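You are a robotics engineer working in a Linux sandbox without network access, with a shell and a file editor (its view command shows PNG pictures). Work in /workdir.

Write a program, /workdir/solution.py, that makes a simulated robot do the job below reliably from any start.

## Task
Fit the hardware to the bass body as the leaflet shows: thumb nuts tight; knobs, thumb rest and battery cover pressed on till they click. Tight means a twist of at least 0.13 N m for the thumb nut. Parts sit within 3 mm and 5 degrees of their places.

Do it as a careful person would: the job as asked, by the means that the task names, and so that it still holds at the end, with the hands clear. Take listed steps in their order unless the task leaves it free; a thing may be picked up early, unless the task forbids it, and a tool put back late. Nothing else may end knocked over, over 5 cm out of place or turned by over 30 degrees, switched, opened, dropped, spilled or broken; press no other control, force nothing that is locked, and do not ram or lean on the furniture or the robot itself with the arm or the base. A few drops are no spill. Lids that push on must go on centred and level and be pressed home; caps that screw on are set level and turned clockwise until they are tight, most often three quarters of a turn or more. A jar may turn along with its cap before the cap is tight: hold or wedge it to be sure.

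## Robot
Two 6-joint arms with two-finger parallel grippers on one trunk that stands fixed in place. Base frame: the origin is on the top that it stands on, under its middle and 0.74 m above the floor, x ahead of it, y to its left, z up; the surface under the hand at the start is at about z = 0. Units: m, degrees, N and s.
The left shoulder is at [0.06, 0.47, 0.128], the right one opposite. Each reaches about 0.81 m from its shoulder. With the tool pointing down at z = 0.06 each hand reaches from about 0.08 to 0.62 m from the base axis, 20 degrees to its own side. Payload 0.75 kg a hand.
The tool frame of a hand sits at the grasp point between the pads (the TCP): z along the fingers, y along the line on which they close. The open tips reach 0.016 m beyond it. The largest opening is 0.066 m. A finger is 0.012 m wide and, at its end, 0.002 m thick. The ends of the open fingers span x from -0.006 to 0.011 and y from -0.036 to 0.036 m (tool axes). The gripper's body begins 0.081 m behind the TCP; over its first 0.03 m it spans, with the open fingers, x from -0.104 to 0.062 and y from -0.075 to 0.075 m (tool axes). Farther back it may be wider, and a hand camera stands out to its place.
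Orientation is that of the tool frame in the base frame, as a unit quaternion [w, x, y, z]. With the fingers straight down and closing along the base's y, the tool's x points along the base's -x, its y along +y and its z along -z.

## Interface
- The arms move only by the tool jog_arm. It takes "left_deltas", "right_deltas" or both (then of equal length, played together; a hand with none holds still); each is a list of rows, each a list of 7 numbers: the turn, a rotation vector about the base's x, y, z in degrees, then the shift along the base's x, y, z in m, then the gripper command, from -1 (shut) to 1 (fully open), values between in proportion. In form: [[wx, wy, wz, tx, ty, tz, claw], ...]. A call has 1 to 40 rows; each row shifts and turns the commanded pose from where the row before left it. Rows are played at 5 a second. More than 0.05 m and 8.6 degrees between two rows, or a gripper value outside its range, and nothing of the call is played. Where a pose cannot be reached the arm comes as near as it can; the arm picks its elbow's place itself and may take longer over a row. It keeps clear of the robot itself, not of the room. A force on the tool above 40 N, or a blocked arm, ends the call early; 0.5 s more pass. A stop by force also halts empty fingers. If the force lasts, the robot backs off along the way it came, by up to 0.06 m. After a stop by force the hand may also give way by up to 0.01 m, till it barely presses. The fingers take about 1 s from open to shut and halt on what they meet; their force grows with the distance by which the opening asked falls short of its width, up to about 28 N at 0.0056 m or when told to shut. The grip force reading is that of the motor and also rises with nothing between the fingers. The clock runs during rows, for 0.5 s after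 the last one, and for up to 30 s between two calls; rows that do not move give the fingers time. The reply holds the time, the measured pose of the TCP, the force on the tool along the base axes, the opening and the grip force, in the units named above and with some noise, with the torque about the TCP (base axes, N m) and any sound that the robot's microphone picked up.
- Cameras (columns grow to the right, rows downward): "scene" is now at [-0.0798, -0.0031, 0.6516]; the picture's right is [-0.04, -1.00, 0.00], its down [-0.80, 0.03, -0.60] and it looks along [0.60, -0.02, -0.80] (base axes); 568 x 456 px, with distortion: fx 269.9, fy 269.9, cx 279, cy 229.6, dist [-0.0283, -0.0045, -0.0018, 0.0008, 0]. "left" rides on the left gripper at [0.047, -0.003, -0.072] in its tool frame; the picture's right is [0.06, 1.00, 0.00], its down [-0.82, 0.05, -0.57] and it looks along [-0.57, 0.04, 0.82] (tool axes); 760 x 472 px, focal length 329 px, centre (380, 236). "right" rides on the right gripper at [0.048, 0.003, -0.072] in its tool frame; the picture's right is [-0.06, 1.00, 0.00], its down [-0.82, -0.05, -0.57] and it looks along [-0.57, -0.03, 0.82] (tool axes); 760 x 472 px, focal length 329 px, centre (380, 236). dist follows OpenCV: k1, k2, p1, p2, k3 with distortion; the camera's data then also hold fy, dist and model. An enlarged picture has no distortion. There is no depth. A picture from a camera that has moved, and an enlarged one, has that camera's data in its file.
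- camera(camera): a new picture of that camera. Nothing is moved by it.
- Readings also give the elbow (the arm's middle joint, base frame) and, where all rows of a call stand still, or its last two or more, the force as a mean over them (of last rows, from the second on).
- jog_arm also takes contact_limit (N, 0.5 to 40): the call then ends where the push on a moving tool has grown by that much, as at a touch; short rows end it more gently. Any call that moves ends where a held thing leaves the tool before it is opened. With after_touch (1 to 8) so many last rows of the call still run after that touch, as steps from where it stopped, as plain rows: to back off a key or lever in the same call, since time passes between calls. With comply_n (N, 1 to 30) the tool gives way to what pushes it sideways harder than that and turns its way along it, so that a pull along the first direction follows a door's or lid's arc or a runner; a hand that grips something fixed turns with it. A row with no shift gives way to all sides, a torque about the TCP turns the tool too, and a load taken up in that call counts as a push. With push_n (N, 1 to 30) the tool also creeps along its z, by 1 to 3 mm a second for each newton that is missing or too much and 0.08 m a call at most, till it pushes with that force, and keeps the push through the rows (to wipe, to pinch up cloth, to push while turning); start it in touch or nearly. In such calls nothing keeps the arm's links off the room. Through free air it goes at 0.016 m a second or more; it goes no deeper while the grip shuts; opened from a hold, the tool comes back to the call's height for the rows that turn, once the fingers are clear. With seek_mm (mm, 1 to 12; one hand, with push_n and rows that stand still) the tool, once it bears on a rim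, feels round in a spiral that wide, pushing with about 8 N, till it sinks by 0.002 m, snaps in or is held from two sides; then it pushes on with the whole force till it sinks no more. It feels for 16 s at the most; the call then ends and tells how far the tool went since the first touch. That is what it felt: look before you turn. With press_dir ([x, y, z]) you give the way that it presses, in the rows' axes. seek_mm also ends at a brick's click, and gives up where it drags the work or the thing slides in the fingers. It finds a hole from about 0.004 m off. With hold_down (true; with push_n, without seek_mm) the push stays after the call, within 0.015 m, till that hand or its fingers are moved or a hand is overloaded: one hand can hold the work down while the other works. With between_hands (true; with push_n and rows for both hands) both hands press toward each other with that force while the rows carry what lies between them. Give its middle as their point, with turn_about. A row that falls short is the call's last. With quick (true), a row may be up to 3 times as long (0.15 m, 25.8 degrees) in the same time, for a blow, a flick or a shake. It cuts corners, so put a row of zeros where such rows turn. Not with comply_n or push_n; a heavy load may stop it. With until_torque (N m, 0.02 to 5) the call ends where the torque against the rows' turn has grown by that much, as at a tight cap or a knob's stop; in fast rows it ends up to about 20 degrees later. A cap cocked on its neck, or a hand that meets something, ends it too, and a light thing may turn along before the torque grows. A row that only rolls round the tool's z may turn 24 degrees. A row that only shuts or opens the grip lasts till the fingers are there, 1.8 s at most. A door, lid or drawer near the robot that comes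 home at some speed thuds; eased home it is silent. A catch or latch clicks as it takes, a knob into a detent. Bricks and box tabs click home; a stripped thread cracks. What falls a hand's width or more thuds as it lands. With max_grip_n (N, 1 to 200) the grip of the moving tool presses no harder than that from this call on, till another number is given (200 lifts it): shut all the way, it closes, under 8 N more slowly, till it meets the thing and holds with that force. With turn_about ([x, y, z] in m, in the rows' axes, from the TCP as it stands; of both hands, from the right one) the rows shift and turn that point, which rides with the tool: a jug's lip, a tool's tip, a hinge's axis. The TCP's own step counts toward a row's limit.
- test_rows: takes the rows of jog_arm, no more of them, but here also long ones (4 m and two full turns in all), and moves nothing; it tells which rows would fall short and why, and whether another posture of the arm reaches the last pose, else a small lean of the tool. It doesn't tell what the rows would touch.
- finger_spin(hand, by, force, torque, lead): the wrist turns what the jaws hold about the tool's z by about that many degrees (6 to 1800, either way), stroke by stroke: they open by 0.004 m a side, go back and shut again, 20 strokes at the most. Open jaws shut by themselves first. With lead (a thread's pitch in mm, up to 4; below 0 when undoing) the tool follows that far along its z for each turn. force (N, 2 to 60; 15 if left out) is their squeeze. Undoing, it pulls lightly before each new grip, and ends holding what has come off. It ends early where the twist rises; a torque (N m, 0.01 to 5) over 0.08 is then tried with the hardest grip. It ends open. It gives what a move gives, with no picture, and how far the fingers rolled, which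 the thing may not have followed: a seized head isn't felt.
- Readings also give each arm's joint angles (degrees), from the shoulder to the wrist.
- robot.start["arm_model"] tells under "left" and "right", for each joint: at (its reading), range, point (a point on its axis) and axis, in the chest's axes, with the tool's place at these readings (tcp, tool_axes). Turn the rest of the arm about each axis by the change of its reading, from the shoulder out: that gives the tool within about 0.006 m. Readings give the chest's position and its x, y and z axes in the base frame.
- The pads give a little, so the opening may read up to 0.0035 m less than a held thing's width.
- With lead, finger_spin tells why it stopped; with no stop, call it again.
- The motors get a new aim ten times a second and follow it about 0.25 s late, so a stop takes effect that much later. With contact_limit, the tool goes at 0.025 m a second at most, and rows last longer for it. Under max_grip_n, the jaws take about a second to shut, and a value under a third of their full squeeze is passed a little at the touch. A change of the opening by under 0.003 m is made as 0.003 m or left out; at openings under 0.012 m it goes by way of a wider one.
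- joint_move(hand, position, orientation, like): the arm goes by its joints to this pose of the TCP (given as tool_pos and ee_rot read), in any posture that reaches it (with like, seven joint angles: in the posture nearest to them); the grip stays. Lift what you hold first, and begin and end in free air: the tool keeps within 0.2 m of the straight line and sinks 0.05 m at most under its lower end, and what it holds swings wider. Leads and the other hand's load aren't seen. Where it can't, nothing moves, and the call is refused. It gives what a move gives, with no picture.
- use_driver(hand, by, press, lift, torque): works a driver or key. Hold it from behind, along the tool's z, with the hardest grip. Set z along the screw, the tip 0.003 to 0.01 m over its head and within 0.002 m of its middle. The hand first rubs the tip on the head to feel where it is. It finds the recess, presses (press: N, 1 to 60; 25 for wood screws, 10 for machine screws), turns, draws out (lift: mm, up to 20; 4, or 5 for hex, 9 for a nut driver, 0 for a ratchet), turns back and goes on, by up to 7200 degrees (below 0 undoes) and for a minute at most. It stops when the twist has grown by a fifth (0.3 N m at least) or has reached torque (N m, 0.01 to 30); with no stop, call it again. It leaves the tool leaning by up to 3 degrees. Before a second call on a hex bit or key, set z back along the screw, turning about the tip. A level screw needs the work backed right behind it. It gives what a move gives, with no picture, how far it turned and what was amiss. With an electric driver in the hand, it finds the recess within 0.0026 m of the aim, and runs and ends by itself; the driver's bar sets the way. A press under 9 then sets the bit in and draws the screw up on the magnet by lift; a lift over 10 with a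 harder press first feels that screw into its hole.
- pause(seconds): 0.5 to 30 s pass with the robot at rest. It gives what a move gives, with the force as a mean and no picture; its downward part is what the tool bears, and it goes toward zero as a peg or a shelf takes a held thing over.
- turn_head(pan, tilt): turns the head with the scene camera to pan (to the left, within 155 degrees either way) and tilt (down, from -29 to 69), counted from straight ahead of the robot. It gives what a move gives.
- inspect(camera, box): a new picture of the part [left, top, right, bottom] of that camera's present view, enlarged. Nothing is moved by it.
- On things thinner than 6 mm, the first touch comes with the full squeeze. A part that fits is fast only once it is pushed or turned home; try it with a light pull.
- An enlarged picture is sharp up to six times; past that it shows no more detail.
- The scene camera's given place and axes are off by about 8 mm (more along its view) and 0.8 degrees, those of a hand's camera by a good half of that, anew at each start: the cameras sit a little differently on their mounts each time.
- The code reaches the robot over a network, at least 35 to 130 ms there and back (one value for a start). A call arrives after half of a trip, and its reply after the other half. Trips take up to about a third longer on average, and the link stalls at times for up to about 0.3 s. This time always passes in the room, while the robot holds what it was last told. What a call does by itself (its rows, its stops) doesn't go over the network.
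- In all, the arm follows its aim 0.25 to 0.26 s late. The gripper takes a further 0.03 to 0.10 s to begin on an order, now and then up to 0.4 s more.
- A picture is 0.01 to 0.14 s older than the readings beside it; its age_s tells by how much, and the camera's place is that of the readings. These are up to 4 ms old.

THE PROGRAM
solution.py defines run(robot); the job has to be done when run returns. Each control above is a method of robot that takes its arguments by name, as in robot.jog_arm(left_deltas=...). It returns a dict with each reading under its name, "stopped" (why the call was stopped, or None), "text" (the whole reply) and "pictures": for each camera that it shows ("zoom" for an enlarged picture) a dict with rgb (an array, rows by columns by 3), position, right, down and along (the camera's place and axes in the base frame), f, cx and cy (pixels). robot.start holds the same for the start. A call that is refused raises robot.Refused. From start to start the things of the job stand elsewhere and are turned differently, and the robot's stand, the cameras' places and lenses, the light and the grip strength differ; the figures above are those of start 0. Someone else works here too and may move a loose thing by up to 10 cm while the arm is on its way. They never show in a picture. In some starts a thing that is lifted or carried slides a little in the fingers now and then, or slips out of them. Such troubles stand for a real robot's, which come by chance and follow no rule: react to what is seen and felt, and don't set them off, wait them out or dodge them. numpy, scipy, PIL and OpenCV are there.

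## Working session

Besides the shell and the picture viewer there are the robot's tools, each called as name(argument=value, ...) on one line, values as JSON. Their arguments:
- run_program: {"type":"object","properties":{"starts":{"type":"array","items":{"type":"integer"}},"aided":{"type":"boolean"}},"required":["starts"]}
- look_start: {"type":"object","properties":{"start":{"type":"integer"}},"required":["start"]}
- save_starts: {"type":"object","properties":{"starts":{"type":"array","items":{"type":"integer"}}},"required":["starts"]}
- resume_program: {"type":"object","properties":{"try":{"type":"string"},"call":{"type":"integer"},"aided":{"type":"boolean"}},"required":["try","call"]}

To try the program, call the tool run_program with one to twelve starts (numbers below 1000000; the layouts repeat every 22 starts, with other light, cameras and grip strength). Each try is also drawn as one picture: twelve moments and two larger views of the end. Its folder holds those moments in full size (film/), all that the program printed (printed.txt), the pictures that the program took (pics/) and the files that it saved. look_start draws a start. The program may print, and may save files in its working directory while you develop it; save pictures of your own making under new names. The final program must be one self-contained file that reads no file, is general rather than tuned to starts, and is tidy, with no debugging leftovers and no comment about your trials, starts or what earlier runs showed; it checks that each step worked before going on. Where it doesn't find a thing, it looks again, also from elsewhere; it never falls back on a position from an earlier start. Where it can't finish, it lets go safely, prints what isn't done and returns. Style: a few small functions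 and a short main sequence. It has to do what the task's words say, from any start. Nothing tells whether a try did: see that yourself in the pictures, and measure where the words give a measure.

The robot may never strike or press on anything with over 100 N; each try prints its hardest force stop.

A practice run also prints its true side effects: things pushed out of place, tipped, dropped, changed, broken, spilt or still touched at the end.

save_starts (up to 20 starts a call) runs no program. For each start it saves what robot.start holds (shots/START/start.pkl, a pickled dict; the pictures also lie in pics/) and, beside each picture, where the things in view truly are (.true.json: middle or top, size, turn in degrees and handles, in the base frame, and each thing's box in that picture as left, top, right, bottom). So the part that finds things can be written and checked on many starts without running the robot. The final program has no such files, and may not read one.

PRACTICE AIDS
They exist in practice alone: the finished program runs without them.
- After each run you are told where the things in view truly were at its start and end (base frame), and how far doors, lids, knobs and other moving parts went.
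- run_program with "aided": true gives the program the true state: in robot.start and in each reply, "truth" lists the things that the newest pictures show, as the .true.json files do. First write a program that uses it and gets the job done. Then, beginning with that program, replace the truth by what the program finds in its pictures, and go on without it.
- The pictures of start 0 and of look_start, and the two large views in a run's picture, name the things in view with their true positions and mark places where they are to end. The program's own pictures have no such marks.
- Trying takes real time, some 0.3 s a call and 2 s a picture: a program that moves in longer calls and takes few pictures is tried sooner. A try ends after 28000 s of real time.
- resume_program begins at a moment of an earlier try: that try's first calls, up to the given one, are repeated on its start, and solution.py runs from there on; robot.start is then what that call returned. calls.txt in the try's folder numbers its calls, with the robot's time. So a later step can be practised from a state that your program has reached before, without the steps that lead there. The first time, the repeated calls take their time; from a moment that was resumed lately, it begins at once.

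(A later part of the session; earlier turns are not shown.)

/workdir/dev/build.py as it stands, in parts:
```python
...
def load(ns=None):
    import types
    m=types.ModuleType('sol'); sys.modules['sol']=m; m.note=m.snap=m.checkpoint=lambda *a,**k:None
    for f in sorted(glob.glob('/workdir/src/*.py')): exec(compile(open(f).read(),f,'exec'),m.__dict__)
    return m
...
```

run_program(starts=[20,21,54,56,57,61,62,63,67,68,69,72])

```text
start 20: the program ran to its end; ended at 2281 s after 1090 calls; force stops 0; side effects: none; picture: runs/033_start20/film.png
truly, at the start (base frame, m): bass body middle [0.286, -0.004, 0.028], turned 175.0 degrees; pickup middle [0.446, 0.464, 0.014], turned 59.0 degrees; pickup middle [0.241, 0.223, 0.014], turned 68.0 degrees; preamp module middle [0.352, 0.195, 0.009], turned 39.0 degrees; block battery middle [0.196, 0.339, 0.009], turned -163.0 degrees; bridge plate middle [0.133, -0.298, 0.006], turned 110.0 degrees; saddle middle [0.481, -0.336, 0.009], turned -25.0 degrees; saddle middle [0.262, -0.249, 0.009], turned 80.0 degrees; saddle middle [0.285, -0.348, 0.009], turned 106.0 degrees; saddle middle [0.521, -0.532, 0.009], turned 55.0 degrees; control plate middle [0.304, -0.549, 0.016], turned -14.0 degrees; battery cover middle [0.695, 0.299, 0.006], turned -71.0 degrees; thumb rest middle [0.671, 0.214, 0.008], turned -156.0 degrees; dome knob middle [0.511, 0.237, 0.009], turned 32.0 degrees; dome knob middle [0.353, 0.392, 0.009], turned 74.0 degrees; dome knob middle [0.254, 0.402, 0.009], turned -53.0 degrees
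truly, at the end (base frame, m): bass body middle [0.283, 0.003, 0.028], turned 176.0 degrees; pickup middle [0.232, 0.002, 0.04], turned -4.0 degrees; pickup middle [0.316, -0.003, 0.04], turned -4.0 degrees; block battery middle [0.212, -0.094, 0.027], turned 176.0 degrees; bridge plate middle [0.14, 0.008, 0.046], turned 176.0 degrees; saddle middle [0.139, -0.001, 0.053], turned -4.0 degrees; saddle middle [0.141, 0.037, 0.053], turned -3.0 degrees; saddle middle [0.141, 0.018, 0.053], turned 176.0 degrees; saddle middle [0.138, -0.02, 0.053], turned 176.0 degrees; control plate middle [0.2, 0.105, 0.044], turned 176.0 degrees; battery cover middle [0.211, -0.095, 0.043], turned 176.0 degrees; thumb rest middle [0.297, -0.072, 0.048], turned 176.0 degrees; dome knob middle [0.162, 0.108, 0.059], turned 1.0 degrees; dome knob middle [0.2, 0.105, 0.059], turned -81.0 degrees; dome knob middle [0.238, 0.103, 0.059], turned 154.0 degrees; thumb nut middle [0.136, -0.05, 0.053], turned -44.0 degrees
Trying again with the battery: stopped in row 9 (right hand): the held thing left the tool; the commanded pose is now the measured one
All parts are fitted.

start 21: the program ran to its end; ended at 2088 s after 1013 calls; force stops 0; side effects: none; picture: runs/033_start21/film.png
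truly, at the start (base frame, m): bass body middle [0.371, -0.001, 0.028], turned -87.0 degrees; pickup middle [0.478, 0.291, 0.014], turned -21.0 degrees; pickup middle [0.32, 0.321, 0.014], turned -99.0 degrees; preamp module middle [0.47, 0.381, 0.009], turned 166.0 degrees; block battery middle [0.171, 0.171, 0.009], turned -177.0 degrees; bridge plate middle [0.363, -0.286, 0.006], turned -102.0 degrees; saddle middle [0.344, -0.512, 0.009], turned 106.0 degrees; saddle middle [0.572, -0.252, 0.009], turned 18.0 degrees; saddle middle [0.154, -0.322, 0.009], turned 22.0 degrees; saddle middle [0.523, -0.401, 0.009], turned 60.0 degrees; control plate middle [0.214, -0.473, 0.016], turned 114.0 degrees; battery cover middle [0.509, 0.456, 0.006], turned 35.0 degrees; thumb rest middle [0.135, 0.018, 0.008], turned 2.0 degrees; dome knob middle [0.211, 0.331, 0.009], turned -83.0 degrees; dome knob middle [0.589, 0.246, 0.009], turned 64.0 degrees; dome knob middle [0.36, 0.419, 0.009], turned 21.0 degrees
truly, at the end (base frame, m): bass body middle [0.37, -0.001, 0.028], turned -87.0 degrees; pickup middle [0.374, 0.034, 0.04], turned 93.0 degrees; pickup middle [0.378, -0.052, 0.04], turned 93.0 degrees; bridge plate middle [0.382, -0.144, 0.046], turned -87.0 degrees; saddle middle [0.411, -0.142, 0.053], turned 92.0 degrees; saddle middle [0.354, -0.145, 0.053], turned 93.0 degrees; saddle middle [0.373, -0.144, 0.053], turned 93.0 degrees; saddle middle [0.392, -0.144, 0.053], turned 93.0 degrees; control plate middle [0.279, -0.095, 0.044], turned 93.0 degrees; battery cover middle [0.476, -0.061, 0.043], turned -87.0 degrees; thumb rest middle [0.444, 0.022, 0.048], turned 93.0 degrees; dome knob middle [0.277, -0.057, 0.059], turned 142.0 degrees; dome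 knob middle [0.279, -0.095, 0.059], turned -82.0 degrees; dome knob middle [0.281, -0.133, 0.059], turned 175.0 degrees; thumb nut middle [0.275, -0.023, 0.056], turned 179.0 degrees; thumb nut middle [0.44, -0.141, 0.053], turned -87.0 degrees
Trying again with the thumb nut: stopped in row 7 (right hand): the held thing left the tool; the commanded pose is now the measured one
Trying again with the knob: stopped in row 10 (right hand): the held thing left the tool; the commanded pose is now the measured one
All parts are fitted.

start 54: the program ran to its end; ended at 1949 s after 983 calls; force stops 0; side effects: none; picture: runs/033_start54/film.png
truly, at the start (base frame, m): bass body middle [0.356, 0.032, 0.028], turned -88.0 degrees; pickup middle [0.361, 0.332, 0.014], turned -172.0 degrees; pickup middle [0.141, 0.288, 0.014], turned 77.0 degrees; preamp module middle [0.439, 0.537, 0.009], turned 89.0 degrees; block battery middle [0.312, 0.448, 0.009], turned -20.0 degrees; bridge plate middle [0.114, -0.181, 0.006], turned 136.0 degrees; saddle middle [0.449, -0.358, 0.009], turned 172.0 degrees; saddle middle [0.424, -0.489, 0.009], turned 168.0 degrees; saddle middle [0.228, -0.216, 0.009], turned 167.0 degrees; saddle middle [0.313, -0.328, 0.009], turned 72.0 degrees; control plate middle [0.24, -0.431, 0.016], turned 99.0 degrees; battery cover middle [0.665, 0.314, 0.006], turned -62.0 degrees; thumb rest middle [0.498, 0.35, 0.008], turned -158.0 degrees; dome knob middle [0.503, 0.439, 0.009], turned -41.0 degrees; dome knob middle [0.24, 0.321, 0.009], turned -159.0 degrees; dome knob middle [0.526, 0.272, 0.009], turned 49.0 degrees
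truly, at the end (base frame, m): bass body middle [0.35, 0.026, 0.028], turned -91.0 degrees; pickup middle [0.355, 0.059, 0.04], turned -90.0 degrees; pickup middle [0.355, -0.025, 0.04], turned 89.0 degrees; bridge plate middle [0.354, -0.117, 0.046], turned 89.0 degrees; saddle middle [0.364, -0.116, 0.053], turned 89.0 degrees; saddle middle [0.382, -0.117, 0.053], turned 89.0 degrees; saddle middle [0.326, -0.116, 0.053], turned -90.0 degrees; saddle middle [0.345, -0.116, 0.053], turned 89.0 degrees; control plate middle [0.253, -0.062, 0.044], turned 89.0 degrees; battery cover middle [0.452, -0.04, 0.043], turned -90.0 degrees; thumb rest middle [0.425, 0.044, 0.048], turned 89.0 degrees; dome knob middle [0.253, -0.1, 0.059], turned 25.0 degrees; dome knob middle [0.254, -0.024, 0.059], turned 110.0 degrees; dome knob middle [0.253, -0.062, 0.059], turned -5.0 degrees; thumb nut middle [0.253, 0.01, 0.056], turned 139.0 degrees; thumb nut middle [0.295, -0.117, 0.053], turned -158.0 degrees
Trying again with the control plate: the control plate lies otherwise than was thought
Trying again with the control plate: the control plate lies otherwise than was thought
All parts are fitted.

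start 56: the program ran to its end; ended at 1824 s after 948 calls; force stops 0; side effects: none; picture: runs/033_start56/film.png
truly, at the start (base frame, m): bass body middle [0.297, -0.011, 0.028], turned -177.0 degrees; pickup middle [0.656, 0.265, 0.014], turned -4.0 degrees; pickup middle [0.242, 0.344, 0.014], turned -153.0 degrees; preamp module middle [0.522, 0.277, 0.009], turned 16.0 degrees; block battery middle [0.445, 0.441, 0.009], turned -174.0 degrees; bridge plate middle [0.356, -0.314, 0.006], turned 96.0 degrees; saddle middle [0.506, -0.53, 0.009], turned -87.0 degrees; saddle middle [0.529, -0.403, 0.009], turned -104.0 degrees; saddle middle [0.341, -0.416, 0.009], turned -97.0 degrees; saddle middle [0.556, -0.49, 0.009], turned 178.0 degrees; control plate middle [0.639, -0.438, 0.016], turned -99.0 degrees; battery cover middle [0.291, 0.201, 0.006], turned 163.0 degrees; thumb rest middle [0.343, 0.317, 0.008], turned -94.0 degrees; dome knob middle [0.448, 0.215, 0.009], turned -51.0 degrees; dome knob middle [0.392, 0.262, 0.009], turned 72.0 degrees; dome knob middle [0.543, 0.337, 0.009], turned 47.0 degrees
truly, at the end (base frame, m): bass body middle [0.296, -0.019, 0.028], turned -172.0 degrees; pickup middle [0.246, -0.03, 0.04], turned 8.0 degrees; pickup middle [0.33, -0.018, 0.04], turned -172.0 degrees; bridge plate middle [0.155, -0.043, 0.046], turned -172.0 degrees; saddle middle [0.156, -0.052, 0.053], turned 8.0 degrees; saddle middle [0.153, -0.034, 0.053], turned 8.0 degrees; saddle middle [0.15, -0.014, 0.053], turned -172.0 degrees; saddle middle [0.158, -0.071, 0.053], turned 8.0 degrees; control plate middle [0.194, 0.065, 0.044], turned 8.0 degrees; battery cover middle [0.245, -0.129, 0.043], turned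 8.0 degrees; thumb rest middle [0.325, -0.09, 0.048], turned -172.0 degrees; dome knob middle [0.194, 0.065, 0.059], turned 169.0 degrees; dome knob middle [0.232, 0.07, 0.059], turned -70.0 degrees; dome knob middle [0.156, 0.059, 0.059], turned 23.0 degrees; thumb nut middle [0.163, -0.1, 0.053], turned 93.0 degrees; thumb nut middle [0.123, 0.055, 0.056], turned 45.0 degrees
All parts are fitted.

start 57: the program ran to its end; ended at 2031 s after 1040 calls; force stops 0; side effects: none; picture: runs/033_start57/film.png
truly, at the start (base frame, m): bass body middle [0.344, 0.041, 0.028], turned -91.0 degrees; pickup middle [0.217, 0.33, 0.014], turned -135.0 degrees; pickup middle [0.232, 0.44, 0.014], turned 74.0 degrees; preamp module middle [0.373, 0.387, 0.009], turned -167.0 degrees; block battery middle [0.664, 0.47, 0.009], turned 133.0 degrees; bridge plate middle [0.41, -0.258, 0.006], turned 173.0 degrees; saddle middle [0.475, -0.25, 0.009], turned -63.0 degrees; saddle middle [0.579, -0.404, 0.009], turned 178.0 degrees; saddle middle [0.388, -0.386, 0.009], turned -115.0 degrees; saddle middle [0.508, -0.325, 0.009], turned 76.0 degrees; control plate middle [0.292, -0.314, 0.016], turned -86.0 degrees; battery cover middle [0.578, 0.292, 0.006], turned -24.0 degrees; thumb rest middle [0.359, 0.321, 0.008], turned -25.0 degrees; dome knob middle [0.43, 0.294, 0.009], turned 153.0 degrees; dome knob middle [0.484, 0.414, 0.009], turned 154.0 degrees; dome knob middle [0.347, 0.498, 0.009], turned 40.0 degrees
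truly, at the end (base frame, m): bass body middle [0.342, 0.041, 0.028], turned -92.0 degrees; pickup middle [0.348, 0.074, 0.04], turned -92.0 degrees; pickup middle [0.345, -0.011, 0.04], turned 88.0 degrees; bridge plate middle [0.342, -0.103, 0.046], turned 88.0 degrees; saddle middle [0.313, -0.102, 0.053], turned 88.0 degrees; saddle middle [0.37, -0.103, 0.053], turned 89.0 degrees; saddle middle [0.351, -0.102, 0.053], turned -92.0 degrees; saddle middle [0.332, -0.103, 0.053], turned 88.0 degrees; control plate middle [0.242, -0.046, 0.044], turned 88.0 degrees; battery cover middle [0.442, -0.028, 0.043], turned -92.0 degrees; thumb rest middle [0.417, 0.058, 0.048], turned -92.0 degrees; dome knob middle [0.243, -0.008, 0.059], turned 61.0 degrees; dome knob middle [0.242, -0.046, 0.059], turned 63.0 degrees; dome knob middle [0.241, -0.084, 0.059], turned -22.0 degrees; thumb nut middle [0.399, -0.104, 0.053], turned -85.0 degrees; thumb nut middle [0.245, 0.027, 0.056], turned -176.0 degrees
Trying again with the control plate: the control plate is not where it was
Trying again with the thumb rest: the body is not where it was
Trying again with the thumb rest: the thumb rest does not go home
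Trying again with the thumb rest: the body is not where it was
All parts are fitted.

start 61: the program ran to its end; ended at 1834 s after 912 calls; force stops 0; side effects: none; picture: runs/033_start61/film.png
truly, at the start (base frame, m): bass body middle [0.327, -0.011, 0.028], turned -82.0 degrees; pickup middle [0.357, 0.291, 0.014], turned 83.0 degrees; pickup middle [0.401, 0.38, 0.014], turned 91.0 degrees; preamp module middle [0.576, 0.333, 0.009], turned -16.0 degrees; block battery middle [0.11, 0.237, 0.009], turned -17.0 degrees; bridge plate middle [0.383, -0.316, 0.006], turned -96.0 degrees; saddle middle [0.274, -0.514, 0.009], turned 167.0 degrees; saddle middle [0.374, -0.458, 0.009], turned -114.0 degrees; saddle middle [0.448, -0.505, 0.009], turned -70.0 degrees; saddle middle [0.211, -0.421, 0.009], turned 84.0 degrees; control plate middle [0.263, -0.379, 0.016], turned -92.0 degrees; battery cover middle [0.243, 0.269, 0.006], turned -179.0 degrees; thumb rest middle [0.185, 0.423, 0.008], turned 74.0 degrees; dome knob middle [0.268, 0.348, 0.009], turned 164.0 degrees; dome knob middle [0.514, 0.242, 0.009], turned 68.0 degrees; dome knob middle [0.687, 0.257, 0.009], turned 123.0 degrees
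truly, at the end (base frame, m): bass body middle [0.324, -0.015, 0.028], turned -83.0 degrees; pickup middle [0.324, 0.019, 0.04], turned 97.0 degrees; pickup middle [0.334, -0.065, 0.04], turned -83.0 degrees; block battery middle [0.433, -0.066, 0.027], turned -83.0 degrees; bridge plate middle [0.346, -0.156, 0.046], turned -83.0 degrees; saddle middle [0.375, -0.153, 0.053], turned 97.0 degrees; saddle middle [0.337, -0.157, 0.053], turned -83.0 degrees; saddle middle [0.356, -0.155, 0.053], turned -83.0 degrees; saddle middle [0.318, -0.159, 0.053], turned 97.0 degrees; control plate middle [0.24, -0.116, 0.044], turned -83.0 degrees; battery cover middle [0.433, -0.066, 0.043], turned -83.0 degrees; thumb rest middle [0.395, 0.013, 0.048], turned -83.0 degrees; dome knob middle [0.24, -0.116, 0.059], turned 141.0 degrees; dome knob middle [0.235, -0.078, 0.059], turned -100.0 degrees; dome knob middle [0.244, -0.154, 0.059], turned 8.0 degrees; thumb nut middle [0.23, -0.044, 0.056], turned -84.0 degrees
Trying again with the thumb nut: the thumb nut lies otherwise than was thought
All parts are fitted.

start 62: the program ran to its end; ended at 2019 s after 982 calls; force stops 0; side effects: none; picture: runs/033_start62/film.png
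truly, at the start (base frame, m): bass body middle [0.384, -0.03, 0.028], turned -89.0 degrees; pickup middle [0.267, 0.304, 0.014], turned -87.0 degrees; pickup middle [0.253, 0.427, 0.014], turned 67.0 degrees; preamp module middle [0.183, 0.155, 0.009], turned 58.0 degrees; block battery middle [0.366, 0.337, 0.009], turned 8.0 degrees; bridge plate middle [0.38, -0.349, 0.006], turned -145.0 degrees; saddle middle [0.498, -0.322, 0.009], turned 142.0 degrees; saddle middle [0.367, -0.575, 0.009], turned 146.0 degrees; saddle middle [0.571, -0.301, 0.009], turned 51.0 degrees; saddle middle [0.108, -0.262, 0.009], turned 70.0 degrees; control plate middle [0.249, -0.349, 0.016], turned -99.0 degrees; battery cover middle [0.505, 0.444, 0.006], turned -131.0 degrees; thumb rest middle [0.461, 0.295, 0.008], turned 97.0 degrees; dome knob middle [0.428, 0.401, 0.009], turned -76.0 degrees; dome knob middle [0.651, 0.197, 0.009], turned -46.0 degrees; dome knob middle [0.542, 0.227, 0.009], turned -110.0 degrees
truly, at the end (base frame, m): bass body middle [0.379, -0.035, 0.028], turned -90.0 degrees; pickup middle [0.383, -0.001, 0.04], turned -90.0 degrees; pickup middle [0.384, -0.086, 0.04], turned -89.0 degrees; block battery middle [0.482, -0.099, 0.027], turned -89.0 degrees; bridge plate middle [0.384, -0.178, 0.046], turned -90.0 degrees; saddle middle [0.356, -0.178, 0.053], turned -90.0 degrees; saddle middle [0.413, -0.177, 0.053], turned 91.0 degrees; saddle middle [0.375, -0.177, 0.053], turned 91.0 degrees; saddle middle [0.394, -0.178, 0.053], turned -89.0 degrees; control plate middle [0.283, -0.125, 0.044], turned -90.0 degrees; battery cover middle [0.482, -0.099, 0.043], turned -90.0 degrees; thumb rest middle [0.453, -0.015, 0.048], turned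 90.0 degrees; dome knob middle [0.283, -0.163, 0.059], turned -102.0 degrees; dome knob middle [0.283, -0.125, 0.059], turned 42.0 degrees; dome knob middle [0.283, -0.087, 0.059], turned 42.0 degrees; thumb nut middle [0.283, -0.197, 0.056], turned -143.0 degrees
All parts are fitted.

start 63: the program ran to its end; ended at 1973 s after 1003 calls; force stops 0; side effects: none; picture: runs/033_start63/film.png
truly, at the start (base frame, m): bass body middle [0.289, -0.063, 0.028], turned -1.0 degrees; pickup middle [0.4, 0.237, 0.014], turned -117.0 degrees; pickup middle [0.254, 0.362, 0.014], turned -21.0 degrees; preamp module middle [0.498, 0.31, 0.009], turned -159.0 degrees; block battery middle [0.557, 0.385, 0.009], turned 12.0 degrees; bridge plate middle [0.322, -0.59, 0.006], turned -87.0 degrees; saddle middle [0.17, -0.415, 0.009], turned -74.0 degrees; saddle middle [0.463, -0.325, 0.009], turned -156.0 degrees; saddle middle [0.465, -0.256, 0.009], turned -114.0 degrees; saddle middle [0.652, -0.288, 0.009], turned 93.0 degrees; control plate middle [0.316, -0.324, 0.016], turned -172.0 degrees; battery cover middle [0.394, 0.397, 0.006], turned -12.0 degrees; thumb rest middle [0.57, 0.292, 0.008], turned -86.0 degrees; dome knob middle [0.293, 0.127, 0.009], turned 136.0 degrees; dome knob middle [0.44, 0.138, 0.009], turned -155.0 degrees; dome knob middle [0.325, 0.342, 0.009], turned 25.0 degrees
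truly, at the end (base frame, m): bass body middle [0.284, -0.07, 0.028], turned -5.0 degrees; pickup middle [0.251, -0.063, 0.04], turned 175.0 degrees; pickup middle [0.334, -0.07, 0.04], turned 175.0 degrees; bridge plate middle [0.426, -0.078, 0.046], turned -6.0 degrees; saddle middle [0.429, -0.05, 0.053], turned 175.0 degrees; saddle middle [0.425, -0.088, 0.053], turned -6.0 degrees; saddle middle [0.423, -0.107, 0.053], turned -5.0 degrees; saddle middle [0.427, -0.069, 0.053], turned 175.0 degrees; control plate middle [0.363, -0.175, 0.044], turned 175.0 degrees; battery cover middle [0.358, 0.026, 0.043], turned -5.0 degrees; thumb rest middle [0.272, 0.006, 0.048], turned 174.0 degrees; dome knob middle [0.325, -0.171, 0.059], turned -47.0 degrees; dome knob middle [0.363, -0.175, 0.059], turned 138.0 degrees; dome knob middle [0.401, -0.178, 0.059], turned -160.0 degrees; thumb nut middle [0.421, -0.136, 0.053], turned 178.0 degrees; thumb nut middle [0.292, -0.168, 0.056], turned 156.0 degrees
Trying again with the thumb nut: stopped in row 3 (right hand): the held thing left the tool; the commanded pose is now the measured one
Trying again with the saddle: the hand does not get there
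Trying again with the saddle: the hand does not get there
Trying again with the saddle: the hand does not get there
All parts are fitted.

start 67: the program ran to its end; ended at 2117 s after 1053 calls; force stops 0; side effects: none; picture: runs/033_start67/film.png
truly, at the start (base frame, m): bass body middle [0.366, 0.002, 0.028], turned -89.0 degrees; pickup middle [0.625, 0.341, 0.014], turned 6.0 degrees; pickup middle [0.364, 0.336, 0.014], turned -56.0 degrees; preamp module middle [0.58, 0.24, 0.009], turned -145.0 degrees; block battery middle [0.505, 0.456, 0.009], turned 172.0 degrees; bridge plate middle [0.604, -0.361, 0.006], turned 147.0 degrees; saddle middle [0.365, -0.413, 0.009], turned 41.0 degrees; saddle middle [0.309, -0.305, 0.009], turned 69.0 degrees; saddle middle [0.188, -0.193, 0.009], turned -34.0 degrees; saddle middle [0.452, -0.402, 0.009], turned 17.0 degrees; control plate middle [0.118, -0.276, 0.016], turned 102.0 degrees; battery cover middle [0.525, 0.321, 0.006], turned -95.0 degrees; thumb rest middle [0.11, 0.159, 0.008], turned -83.0 degrees; dome knob middle [0.326, 0.264, 0.009], turned 96.0 degrees; dome knob middle [0.176, 0.188, 0.009], turned 100.0 degrees; dome knob middle [0.347, 0.441, 0.009], turned -2.0 degrees
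truly, at the end (base frame, m): bass body middle [0.36, -0.004, 0.028], turned -90.0 degrees; pickup middle [0.364, -0.055, 0.04], turned -89.0 degrees; pickup middle [0.364, 0.029, 0.04], turned -89.0 degrees; bridge plate middle [0.365, -0.147, 0.046], turned -90.0 degrees; saddle middle [0.374, -0.147, 0.053], turned 91.0 degrees; saddle middle [0.355, -0.147, 0.053], turned 90.0 degrees; saddle middle [0.336, -0.147, 0.053], turned -90.0 degrees; saddle middle [0.393, -0.147, 0.053], turned 91.0 degrees; control plate middle [0.263, -0.095, 0.044], turned -90.0 degrees; battery cover middle [0.462, -0.069, 0.043], turned 90.0 degrees; thumb rest middle [0.434, 0.015, 0.048], turned -90.0 degrees; dome knob middle [0.263, -0.095, 0.059], turned 70.0 degrees; dome knob middle [0.263, -0.057, 0.059], turned -46.0 degrees; dome knob middle [0.263, -0.133, 0.059], turned -170.0 degrees; thumb nut middle [0.423, -0.147, 0.053], turned -72.0 degrees; thumb nut middle [0.307, -0.148, 0.053], turned -88.0 degrees
Trying again with the pickup: the hand does not get there
Trying again with the pickup: the hand does not get there
Trying again with the control plate: the fingers missed the control plate
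Trying again with the control plate: the control plate is not where it was
All parts are fitted.

start 68: the program ran to its end; ended at 1728 s after 871 calls; force stops 0; side effects: none; picture: runs/033_start68/film.png
truly, at the start (base frame, m): bass body middle [0.376, 0.029, 0.028], turned -90.0 degrees; pickup middle [0.195, 0.386, 0.014], turned 178.0 degrees; pickup middle [0.31, 0.308, 0.014], turned -78.0 degrees; preamp module middle [0.458, 0.28, 0.009], turned 36.0 degrees; block battery middle [0.611, 0.506, 0.009], turned -157.0 degrees; bridge plate middle [0.437, -0.221, 0.006], turned -89.0 degrees; saddle middle [0.56, -0.385, 0.009], turned 39.0 degrees; saddle middle [0.253, -0.371, 0.009], turned -148.0 degrees; saddle middle [0.198, -0.231, 0.009], turned -126.0 degrees; saddle middle [0.251, -0.482, 0.009], turned 161.0 degrees; control plate middle [0.317, -0.329, 0.016], turned -88.0 degrees; battery cover middle [0.311, 0.518, 0.006], turned -149.0 degrees; thumb rest middle [0.096, 0.22, 0.008], turned -85.0 degrees; dome knob middle [0.578, 0.376, 0.009], turned -140.0 degrees; dome knob middle [0.425, 0.37, 0.009], turned 90.0 degrees; dome knob middle [0.478, 0.482, 0.009], turned 98.0 degrees
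truly, at the end (base frame, m): bass body middle [0.371, 0.023, 0.028], turned -89.0 degrees; pickup middle [0.377, -0.028, 0.04], turned 91.0 degrees; pickup middle [0.375, 0.057, 0.04], turned -88.0 degrees; bridge plate middle [0.379, -0.12, 0.046], turned 91.0 degrees; saddle middle [0.389, -0.12, 0.053], turned 91.0 degrees; saddle middle [0.37, -0.12, 0.053], turned -89.0 degrees; saddle middle [0.351, -0.12, 0.053], turned -88.0 degrees; saddle middle [0.408, -0.119, 0.053], turned 91.0 degrees; control plate middle [0.276, -0.069, 0.044], turned -89.0 degrees; battery cover middle [0.475, -0.04, 0.043], turned 91.0 degrees; thumb rest middle [0.445, 0.043, 0.048], turned -89.0 degrees; dome knob middle [0.276, -0.069, 0.059], turned 160.0 degrees; dome knob middle [0.275, -0.031, 0.059], turned 3.0 degrees; dome knob middle [0.277, -0.107, 0.059], turned -104.0 degrees; thumb nut middle [0.321, -0.122, 0.053], turned -137.0 degrees; thumb nut middle [0.278, -0.141, 0.056], turned -41.0 degrees
All parts are fitted.

start 69: the program ran to its end; ended at 1990 s after 968 calls; force stops 0; side effects: none; picture: runs/033_start69/film.png
truly, at the start (base frame, m): bass body middle [0.358, 0.004, 0.028], turned -89.0 degrees; pickup middle [0.406, 0.31, 0.014], turned -18.0 degrees; pickup middle [0.213, 0.35, 0.014], turned -7.0 degrees; preamp module middle [0.512, 0.273, 0.009], turned -79.0 degrees; block battery middle [0.284, 0.275, 0.009], turned 43.0 degrees; bridge plate middle [0.213, -0.447, 0.006], turned 124.0 degrees; saddle middle [0.381, -0.528, 0.009], turned -157.0 degrees; saddle middle [0.471, -0.376, 0.009], turned 9.0 degrees; saddle middle [0.446, -0.242, 0.009], turned -120.0 degrees; saddle middle [0.475, -0.324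, 0.009], turned -150.0 degrees; control plate middle [0.081, -0.177, 0.016], turned 32.0 degrees; battery cover middle [0.361, 0.464, 0.006], turned -153.0 degrees; thumb rest middle [0.107, -0.022, 0.008], turned -44.0 degrees; dome knob middle [0.332, 0.361, 0.009], turned 134.0 degrees; dome knob middle [0.283, 0.339, 0.009], turned 124.0 degrees; dome knob middle [0.605, 0.224, 0.009], turned -112.0 degrees
truly, at the end (base frame, m): bass body middle [0.355, 0.001, 0.028], turned -90.0 degrees; pickup middle [0.36, 0.034, 0.04], turned 90.0 degrees; pickup middle [0.36, -0.05, 0.04], turned -90.0 degrees; bridge plate middle [0.359, -0.141, 0.046], turned 90.0 degrees; saddle middle [0.388, -0.142, 0.053], turned 90.0 degrees; saddle middle [0.369, -0.142, 0.053], turned -90.0 degrees; saddle middle [0.331, -0.142, 0.053], turned -90.0 degrees; saddle middle [0.35, -0.141, 0.053], turned -90.0 degrees; control plate middle [0.259, -0.088, 0.044], turned 90.0 degrees; battery cover middle [0.458, -0.064, 0.043], turned -90.0 degrees; thumb rest middle [0.43, 0.02, 0.048], turned 89.0 degrees; dome knob middle [0.259, -0.088, 0.059], turned 76.0 degrees; dome knob middle [0.259, -0.05, 0.059], turned 35.0 degrees; dome knob middle [0.259, -0.126, 0.059], turned 99.0 degrees; thumb nut middle [0.302, -0.142, 0.053], turned -46.0 degrees; thumb nut middle [0.259, -0.16, 0.056], turned 35.0 degrees
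Trying again with the control plate: the control plate lies otherwise than was thought
All parts are fitted.

start 72: the program ran to its end; ended at 1919 s after 971 calls; force stops 0; side effects: none; picture: runs/033_start72/film.png
truly, at the start (base frame, m): bass body middle [0.277, 0.001, 0.028], turned -88.0 degrees; pickup middle [0.431, 0.407, 0.014], turned 9.0 degrees; pickup middle [0.33, 0.469, 0.014], turned -111.0 degrees; preamp module middle [0.481, 0.213, 0.009], turned 53.0 degrees; block battery middle [0.236, 0.37, 0.009], turned 180.0 degrees; bridge plate middle [0.229, -0.282, 0.006], turned 73.0 degrees; saddle middle [0.567, -0.333, 0.009], turned -169.0 degrees; saddle middle [0.111, -0.316, 0.009], turned 3.0 degrees; saddle middle [0.588, -0.413, 0.009], turned -94.0 degrees; saddle middle [0.466, -0.444, 0.009], turned 129.0 degrees; control plate middle [0.199, -0.435, 0.016], turned 108.0 degrees; battery cover middle [0.563, 0.284, 0.006], turned 172.0 degrees; thumb rest middle [0.161, 0.245, 0.008], turned 174.0 degrees; dome knob middle [0.447, 0.314, 0.009], turned 134.0 degrees; dome knob middle [0.606, 0.234, 0.009], turned 111.0 degrees; dome knob middle [0.155, 0.316, 0.009], turned -54.0 degrees
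truly, at the end (base frame, m): bass body middle [0.267, -0.011, 0.028], turned -90.0 degrees; pickup middle [0.272, 0.022, 0.04], turned 90.0 degrees; pickup middle [0.271, -0.062, 0.04], turned -90.0 degrees; block battery middle [0.369, -0.076, 0.027], turned -91.0 degrees; bridge plate middle [0.271, -0.154, 0.046], turned 90.0 degrees; saddle middle [0.262, -0.154, 0.053], turned 90.0 degrees; saddle middle [0.243, -0.154, 0.053], turned -90.0 degrees; saddle middle [0.3, -0.154, 0.053], turned -90.0 degrees; saddle middle [0.281, -0.154, 0.053], turned 90.0 degrees; control plate middle [0.171, -0.1, 0.044], turned -90.0 degrees; battery cover middle [0.369, -0.076, 0.043], turned 89.0 degrees; thumb rest middle [0.342, 0.008, 0.048], turned 90.0 degrees; dome knob middle [0.171, -0.1, 0.059], turned 45.0 degrees; dome knob middle [0.171, -0.138, 0.059], turned -11.0 degrees; dome knob middle [0.171, -0.062, 0.059], turned -53.0 degrees; thumb nut middle [0.213, -0.154, 0.053], turned -160.0 degrees
All parts are fitted.
```

```bash
cd /workdir && cp solution.py /tmp/solution_033.py && cp -r src /tmp/src_033 && ls runs/033_start57 runs/033_start57/film && head -5 runs/033_start57/calls.txt && tail -3 runs/033_start57/calls.txt && cat runs/033_start57/printed.txt | tail -20; ls runs/033_start57/pics | wc -l
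```

```text
runs/033_start57:
calls.txt
film
film.png
pics
printed.txt
solution.py

runs/033_start57/film:
00_0s.png
01_60s.png
02_129s.png
03_212s.png
04_329s.png
05_481s.png
06_739s.png
07_968s.png
08_1196s.png
09_1471s.png
10_1719s.png
11_2031s.png
1 1.8 s joint_move
2 3.8 s joint_move
3 5.0 s turn_head
4 5.1 s inspect
5 5.2 s inspect
1038 2025.1 s jog_arm
1039 2030.0 s jog_arm
1040 2030.9 s joint_move
Trying again with the control plate: the control plate is not where it was
Trying again with the thumb rest: the body is not where it was
Trying again with the thumb rest: the thumb rest does not go home
Trying again with the thumb rest: the body is not where it was
All parts are fitted.
628
```

View /workdir/runs/033_start57/film.png

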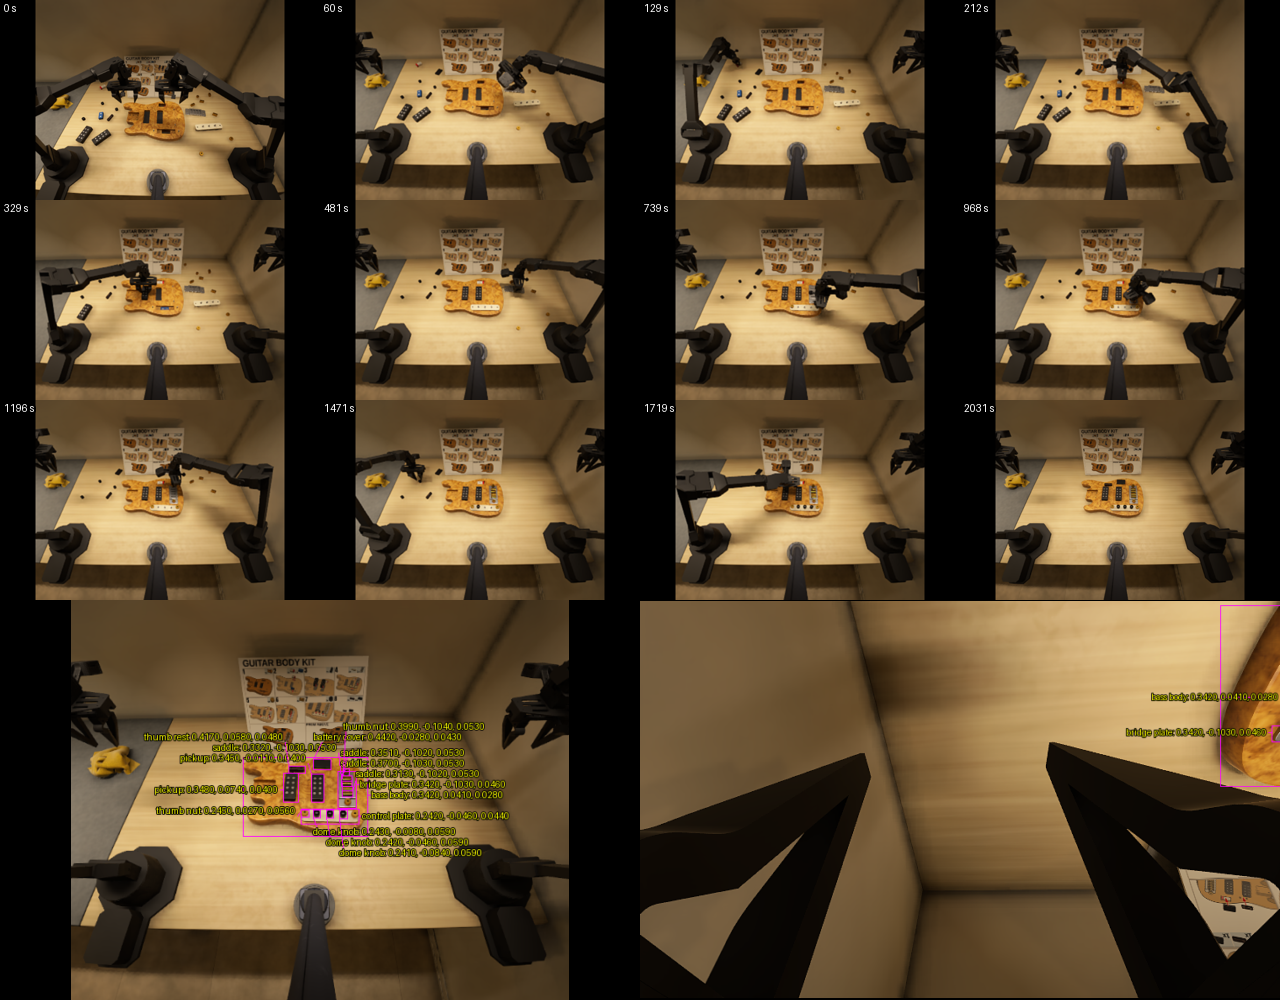

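```bash
cd /workdir/runs/033_start57 && ls pics | head -8; ls pics/*.png | wc -l; python3 - <<'E'
import json,glob
fs=sorted(glob.glob('pics/*.json'))
print(json.load(open(fs[-5])).keys())
for f in fs[-95:]:
    j=json.load(open(f)); print(f.split('/')[-1], [round(x,3) for x in j['position']] if 'position' in j else '', j.get('time'))
E
```

```text
000_left.json
000_left.png
000_right.json
000_right.png
000_scene.json
000_scene.png
005_zoom.json
005_zoom.png
314
dict_keys(['position', 'right', 'down', 'along', 'f', 'cx', 'cy', 'age_s'])
692_zoom.json [0.309, -0.104, 0.177] None
694_right.json [0.311, -0.103, 0.154] None
706_right.json [0.311, -0.102, 0.146] None
707_zoom.json [0.311, -0.102, 0.146] None
710_right.json [0.311, -0.104, 0.16] None
711_zoom.json [0.311, -0.104, 0.16] None
714_zoom.json [0.582, -0.454, 0.132] None
722_right.json [0.331, -0.098, 0.181] None
723_zoom.json [0.331, -0.099, 0.181] None
726_right.json [0.331, -0.106, 0.158] None
735_right.json [0.331, -0.105, 0.147] None
736_zoom.json [0.331, -0.105, 0.147] None
739_right.json [0.33, -0.105, 0.165] None
740_zoom.json [0.33, -0.105, 0.165] None
743_zoom.json [0.381, 0.29, 0.123] None
750_left.json [0.237, 0.03, 0.174] None
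751_zoom.json [0.237, 0.03, 0.174] None
754_left.json [0.236, 0.031, 0.153] None
757_left.json [0.236, 0.031, 0.141] None
758_zoom.json [0.236, 0.031, 0.141] None
761_left.json [0.236, 0.03, 0.157] None
762_zoom.json [0.236, 0.03, 0.157] None
764_left.json [0.236, 0.031, 0.182] None
770_left.json [0.235, 0.033, 0.152] None
773_left.json [0.234, 0.033, 0.165] None
774_zoom.json [0.234, 0.033, 0.165] None
776_zoom.json [0.435, 0.41, 0.127] None
784_left.json [0.236, -0.008, 0.171] None
785_zoom.json [0.236, -0.008, 0.171] None
787_left.json [0.236, -0.006, 0.152] None
791_left.json [0.235, -0.007, 0.139] None
792_zoom.json [0.235, -0.007, 0.139] None
795_left.json [0.236, -0.007, 0.156] None
796_zoom.json [0.236, -0.007, 0.156] None
798_left.json [0.235, -0.008, 0.177] None
804_left.json [0.234, -0.006, 0.152] None
807_left.json [0.234, -0.007, 0.164] None
808_zoom.json [0.234, -0.007, 0.165] None
810_zoom.json [0.292, 0.497, 0.13] None
816_left.json [0.208, -0.048, 0.16] None
817_zoom.json [0.208, -0.048, 0.16] None
821_left.json [0.21, -0.047, 0.15] None
825_left.json [0.21, -0.048, 0.136] None
826_zoom.json [0.21, -0.048, 0.136] None
829_left.json [0.21, -0.048, 0.154] None
830_zoom.json [0.21, -0.048, 0.154] None
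833_right.json [0.249, -0.13, 0.178] None
838_right.json [0.251, -0.132, 0.156] None
841_right.json [0.25, -0.133, 0.168] None
842_zoom.json [0.25, -0.133, 0.168] None
845_zoom.json [0.315, 0.335, 0.121] None
851_left.json [0.412, 0.096, 0.155] None
854_left.json [0.411, 0.095, 0.14] None
857_left.json [0.412, 0.094, 0.131] None
860_left.json [0.413, 0.094, 0.15] None
861_zoom.json [0.413, 0.093, 0.151] None
863_left.json [0.423, 0.093, 0.168] None
869_left.json [0.421, 0.095, 0.141] None
871_left.json [0.422, 0.095, 0.141] None
881_zoom.json [-0.086, 0.0, 0.645] None
882_zoom.json [-0.086, 0.0, 0.645] None
883_zoom.json [-0.086, 0.0, 0.645] None
884_zoom.json [-0.086, 0.0, 0.645] None
885_zoom.json [-0.086, 0.0, 0.645] None
886_zoom.json [-0.086, 0.0, 0.645] None
889_left.json [0.368, 0.093, 0.191] None
890_zoom.json [0.368, 0.093, 0.191] None
892_left.json [0.381, 0.082, 0.167] None
897_left.json [0.38, 0.083, 0.139] None
900_left.json [0.38, 0.082, 0.151] None
901_zoom.json [0.38, 0.082, 0.151] None
903_left.json [0.381, 0.081, 0.164] None
909_left.json [0.38, 0.083, 0.139] None
912_left.json [0.379, 0.082, 0.144] None
913_zoom.json [0.38, 0.082, 0.144] None
915_left.json [0.382, 0.081, 0.157] None
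920_left.json [0.38, 0.084, 0.139] None
923_left.json [0.38, 0.084, 0.142] None
924_zoom.json [0.38, 0.083, 0.142] None
931_zoom.json [0.307, 0.049, 0.112] None
939_zoom.json [0.211, 0.232, 0.139] None
945_left.json [0.243, 0.322, 0.206] None
947_zoom.json [0.235, 0.302, 0.165] None
949_zoom.json [0.24, 0.26, 0.124] None
956_zoom.json [0.157, 0.291, 0.079] None
962_left.json [0.167, 0.218, 0.197] None
964_zoom.json [0.178, 0.224, 0.165] None
966_zoom.json [0.253, 0.294, 0.126] None
974_left.json [0.413, 0.007, 0.152] None
977_left.json [0.411, 0.009, 0.142] None
984_left.json [0.412, 0.009, 0.131] None
987_left.json [0.412, 0.009, 0.145] None
989_left.json [0.382, 0.019, 0.177] None
994_left.json [0.38, 0.022, 0.14] None
996_left.json [0.38, 0.022, 0.14] None
```

```bash
cd /workdir/runs/033_start57 && ls pics/*.png | sort -t/ -k2 -n | tail -14; python3 - <<'E'
import cv2,glob,numpy as np,os
fs=sorted(glob.glob('pics/*.png'),key=lambda f:int(os.path.basename(f).split('_')[0]))
fs=[f for f in fs if int(os.path.basename(f).split('_')[0])>=845 and not 881<=int(os.path.basename(f).split('_')[0])<=886]
ims=[]
for f in fs:
    im=cv2.resize(cv2.imread(f),(304,190)); cv2.putText(im,os.path.basename(f)[:-4],(3,14),0,0.5,(0,255,0),1); ims.append(im)
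while len(ims)%6: ims.append(ims[0]*0)
cv2.imwrite('/tmp/m.png',np.vstack([np.hstack(ims[i:i+6]) for i in range(0,len(ims),6)])); print(len(ims))
E
```

```text
pics/1049_zoom.png
pics/1057_left.png
pics/1065_zoom.png
pics/1072_right.png
pics/1073_zoom.png
pics/1076_right.png
pics/1080_right.png
pics/1081_zoom.png
pics/1084_right.png
pics/1085_zoom.png
pics/1087_right.png
pics/1094_right.png
pics/1097_right.png
pics/1098_zoom.png
78
```

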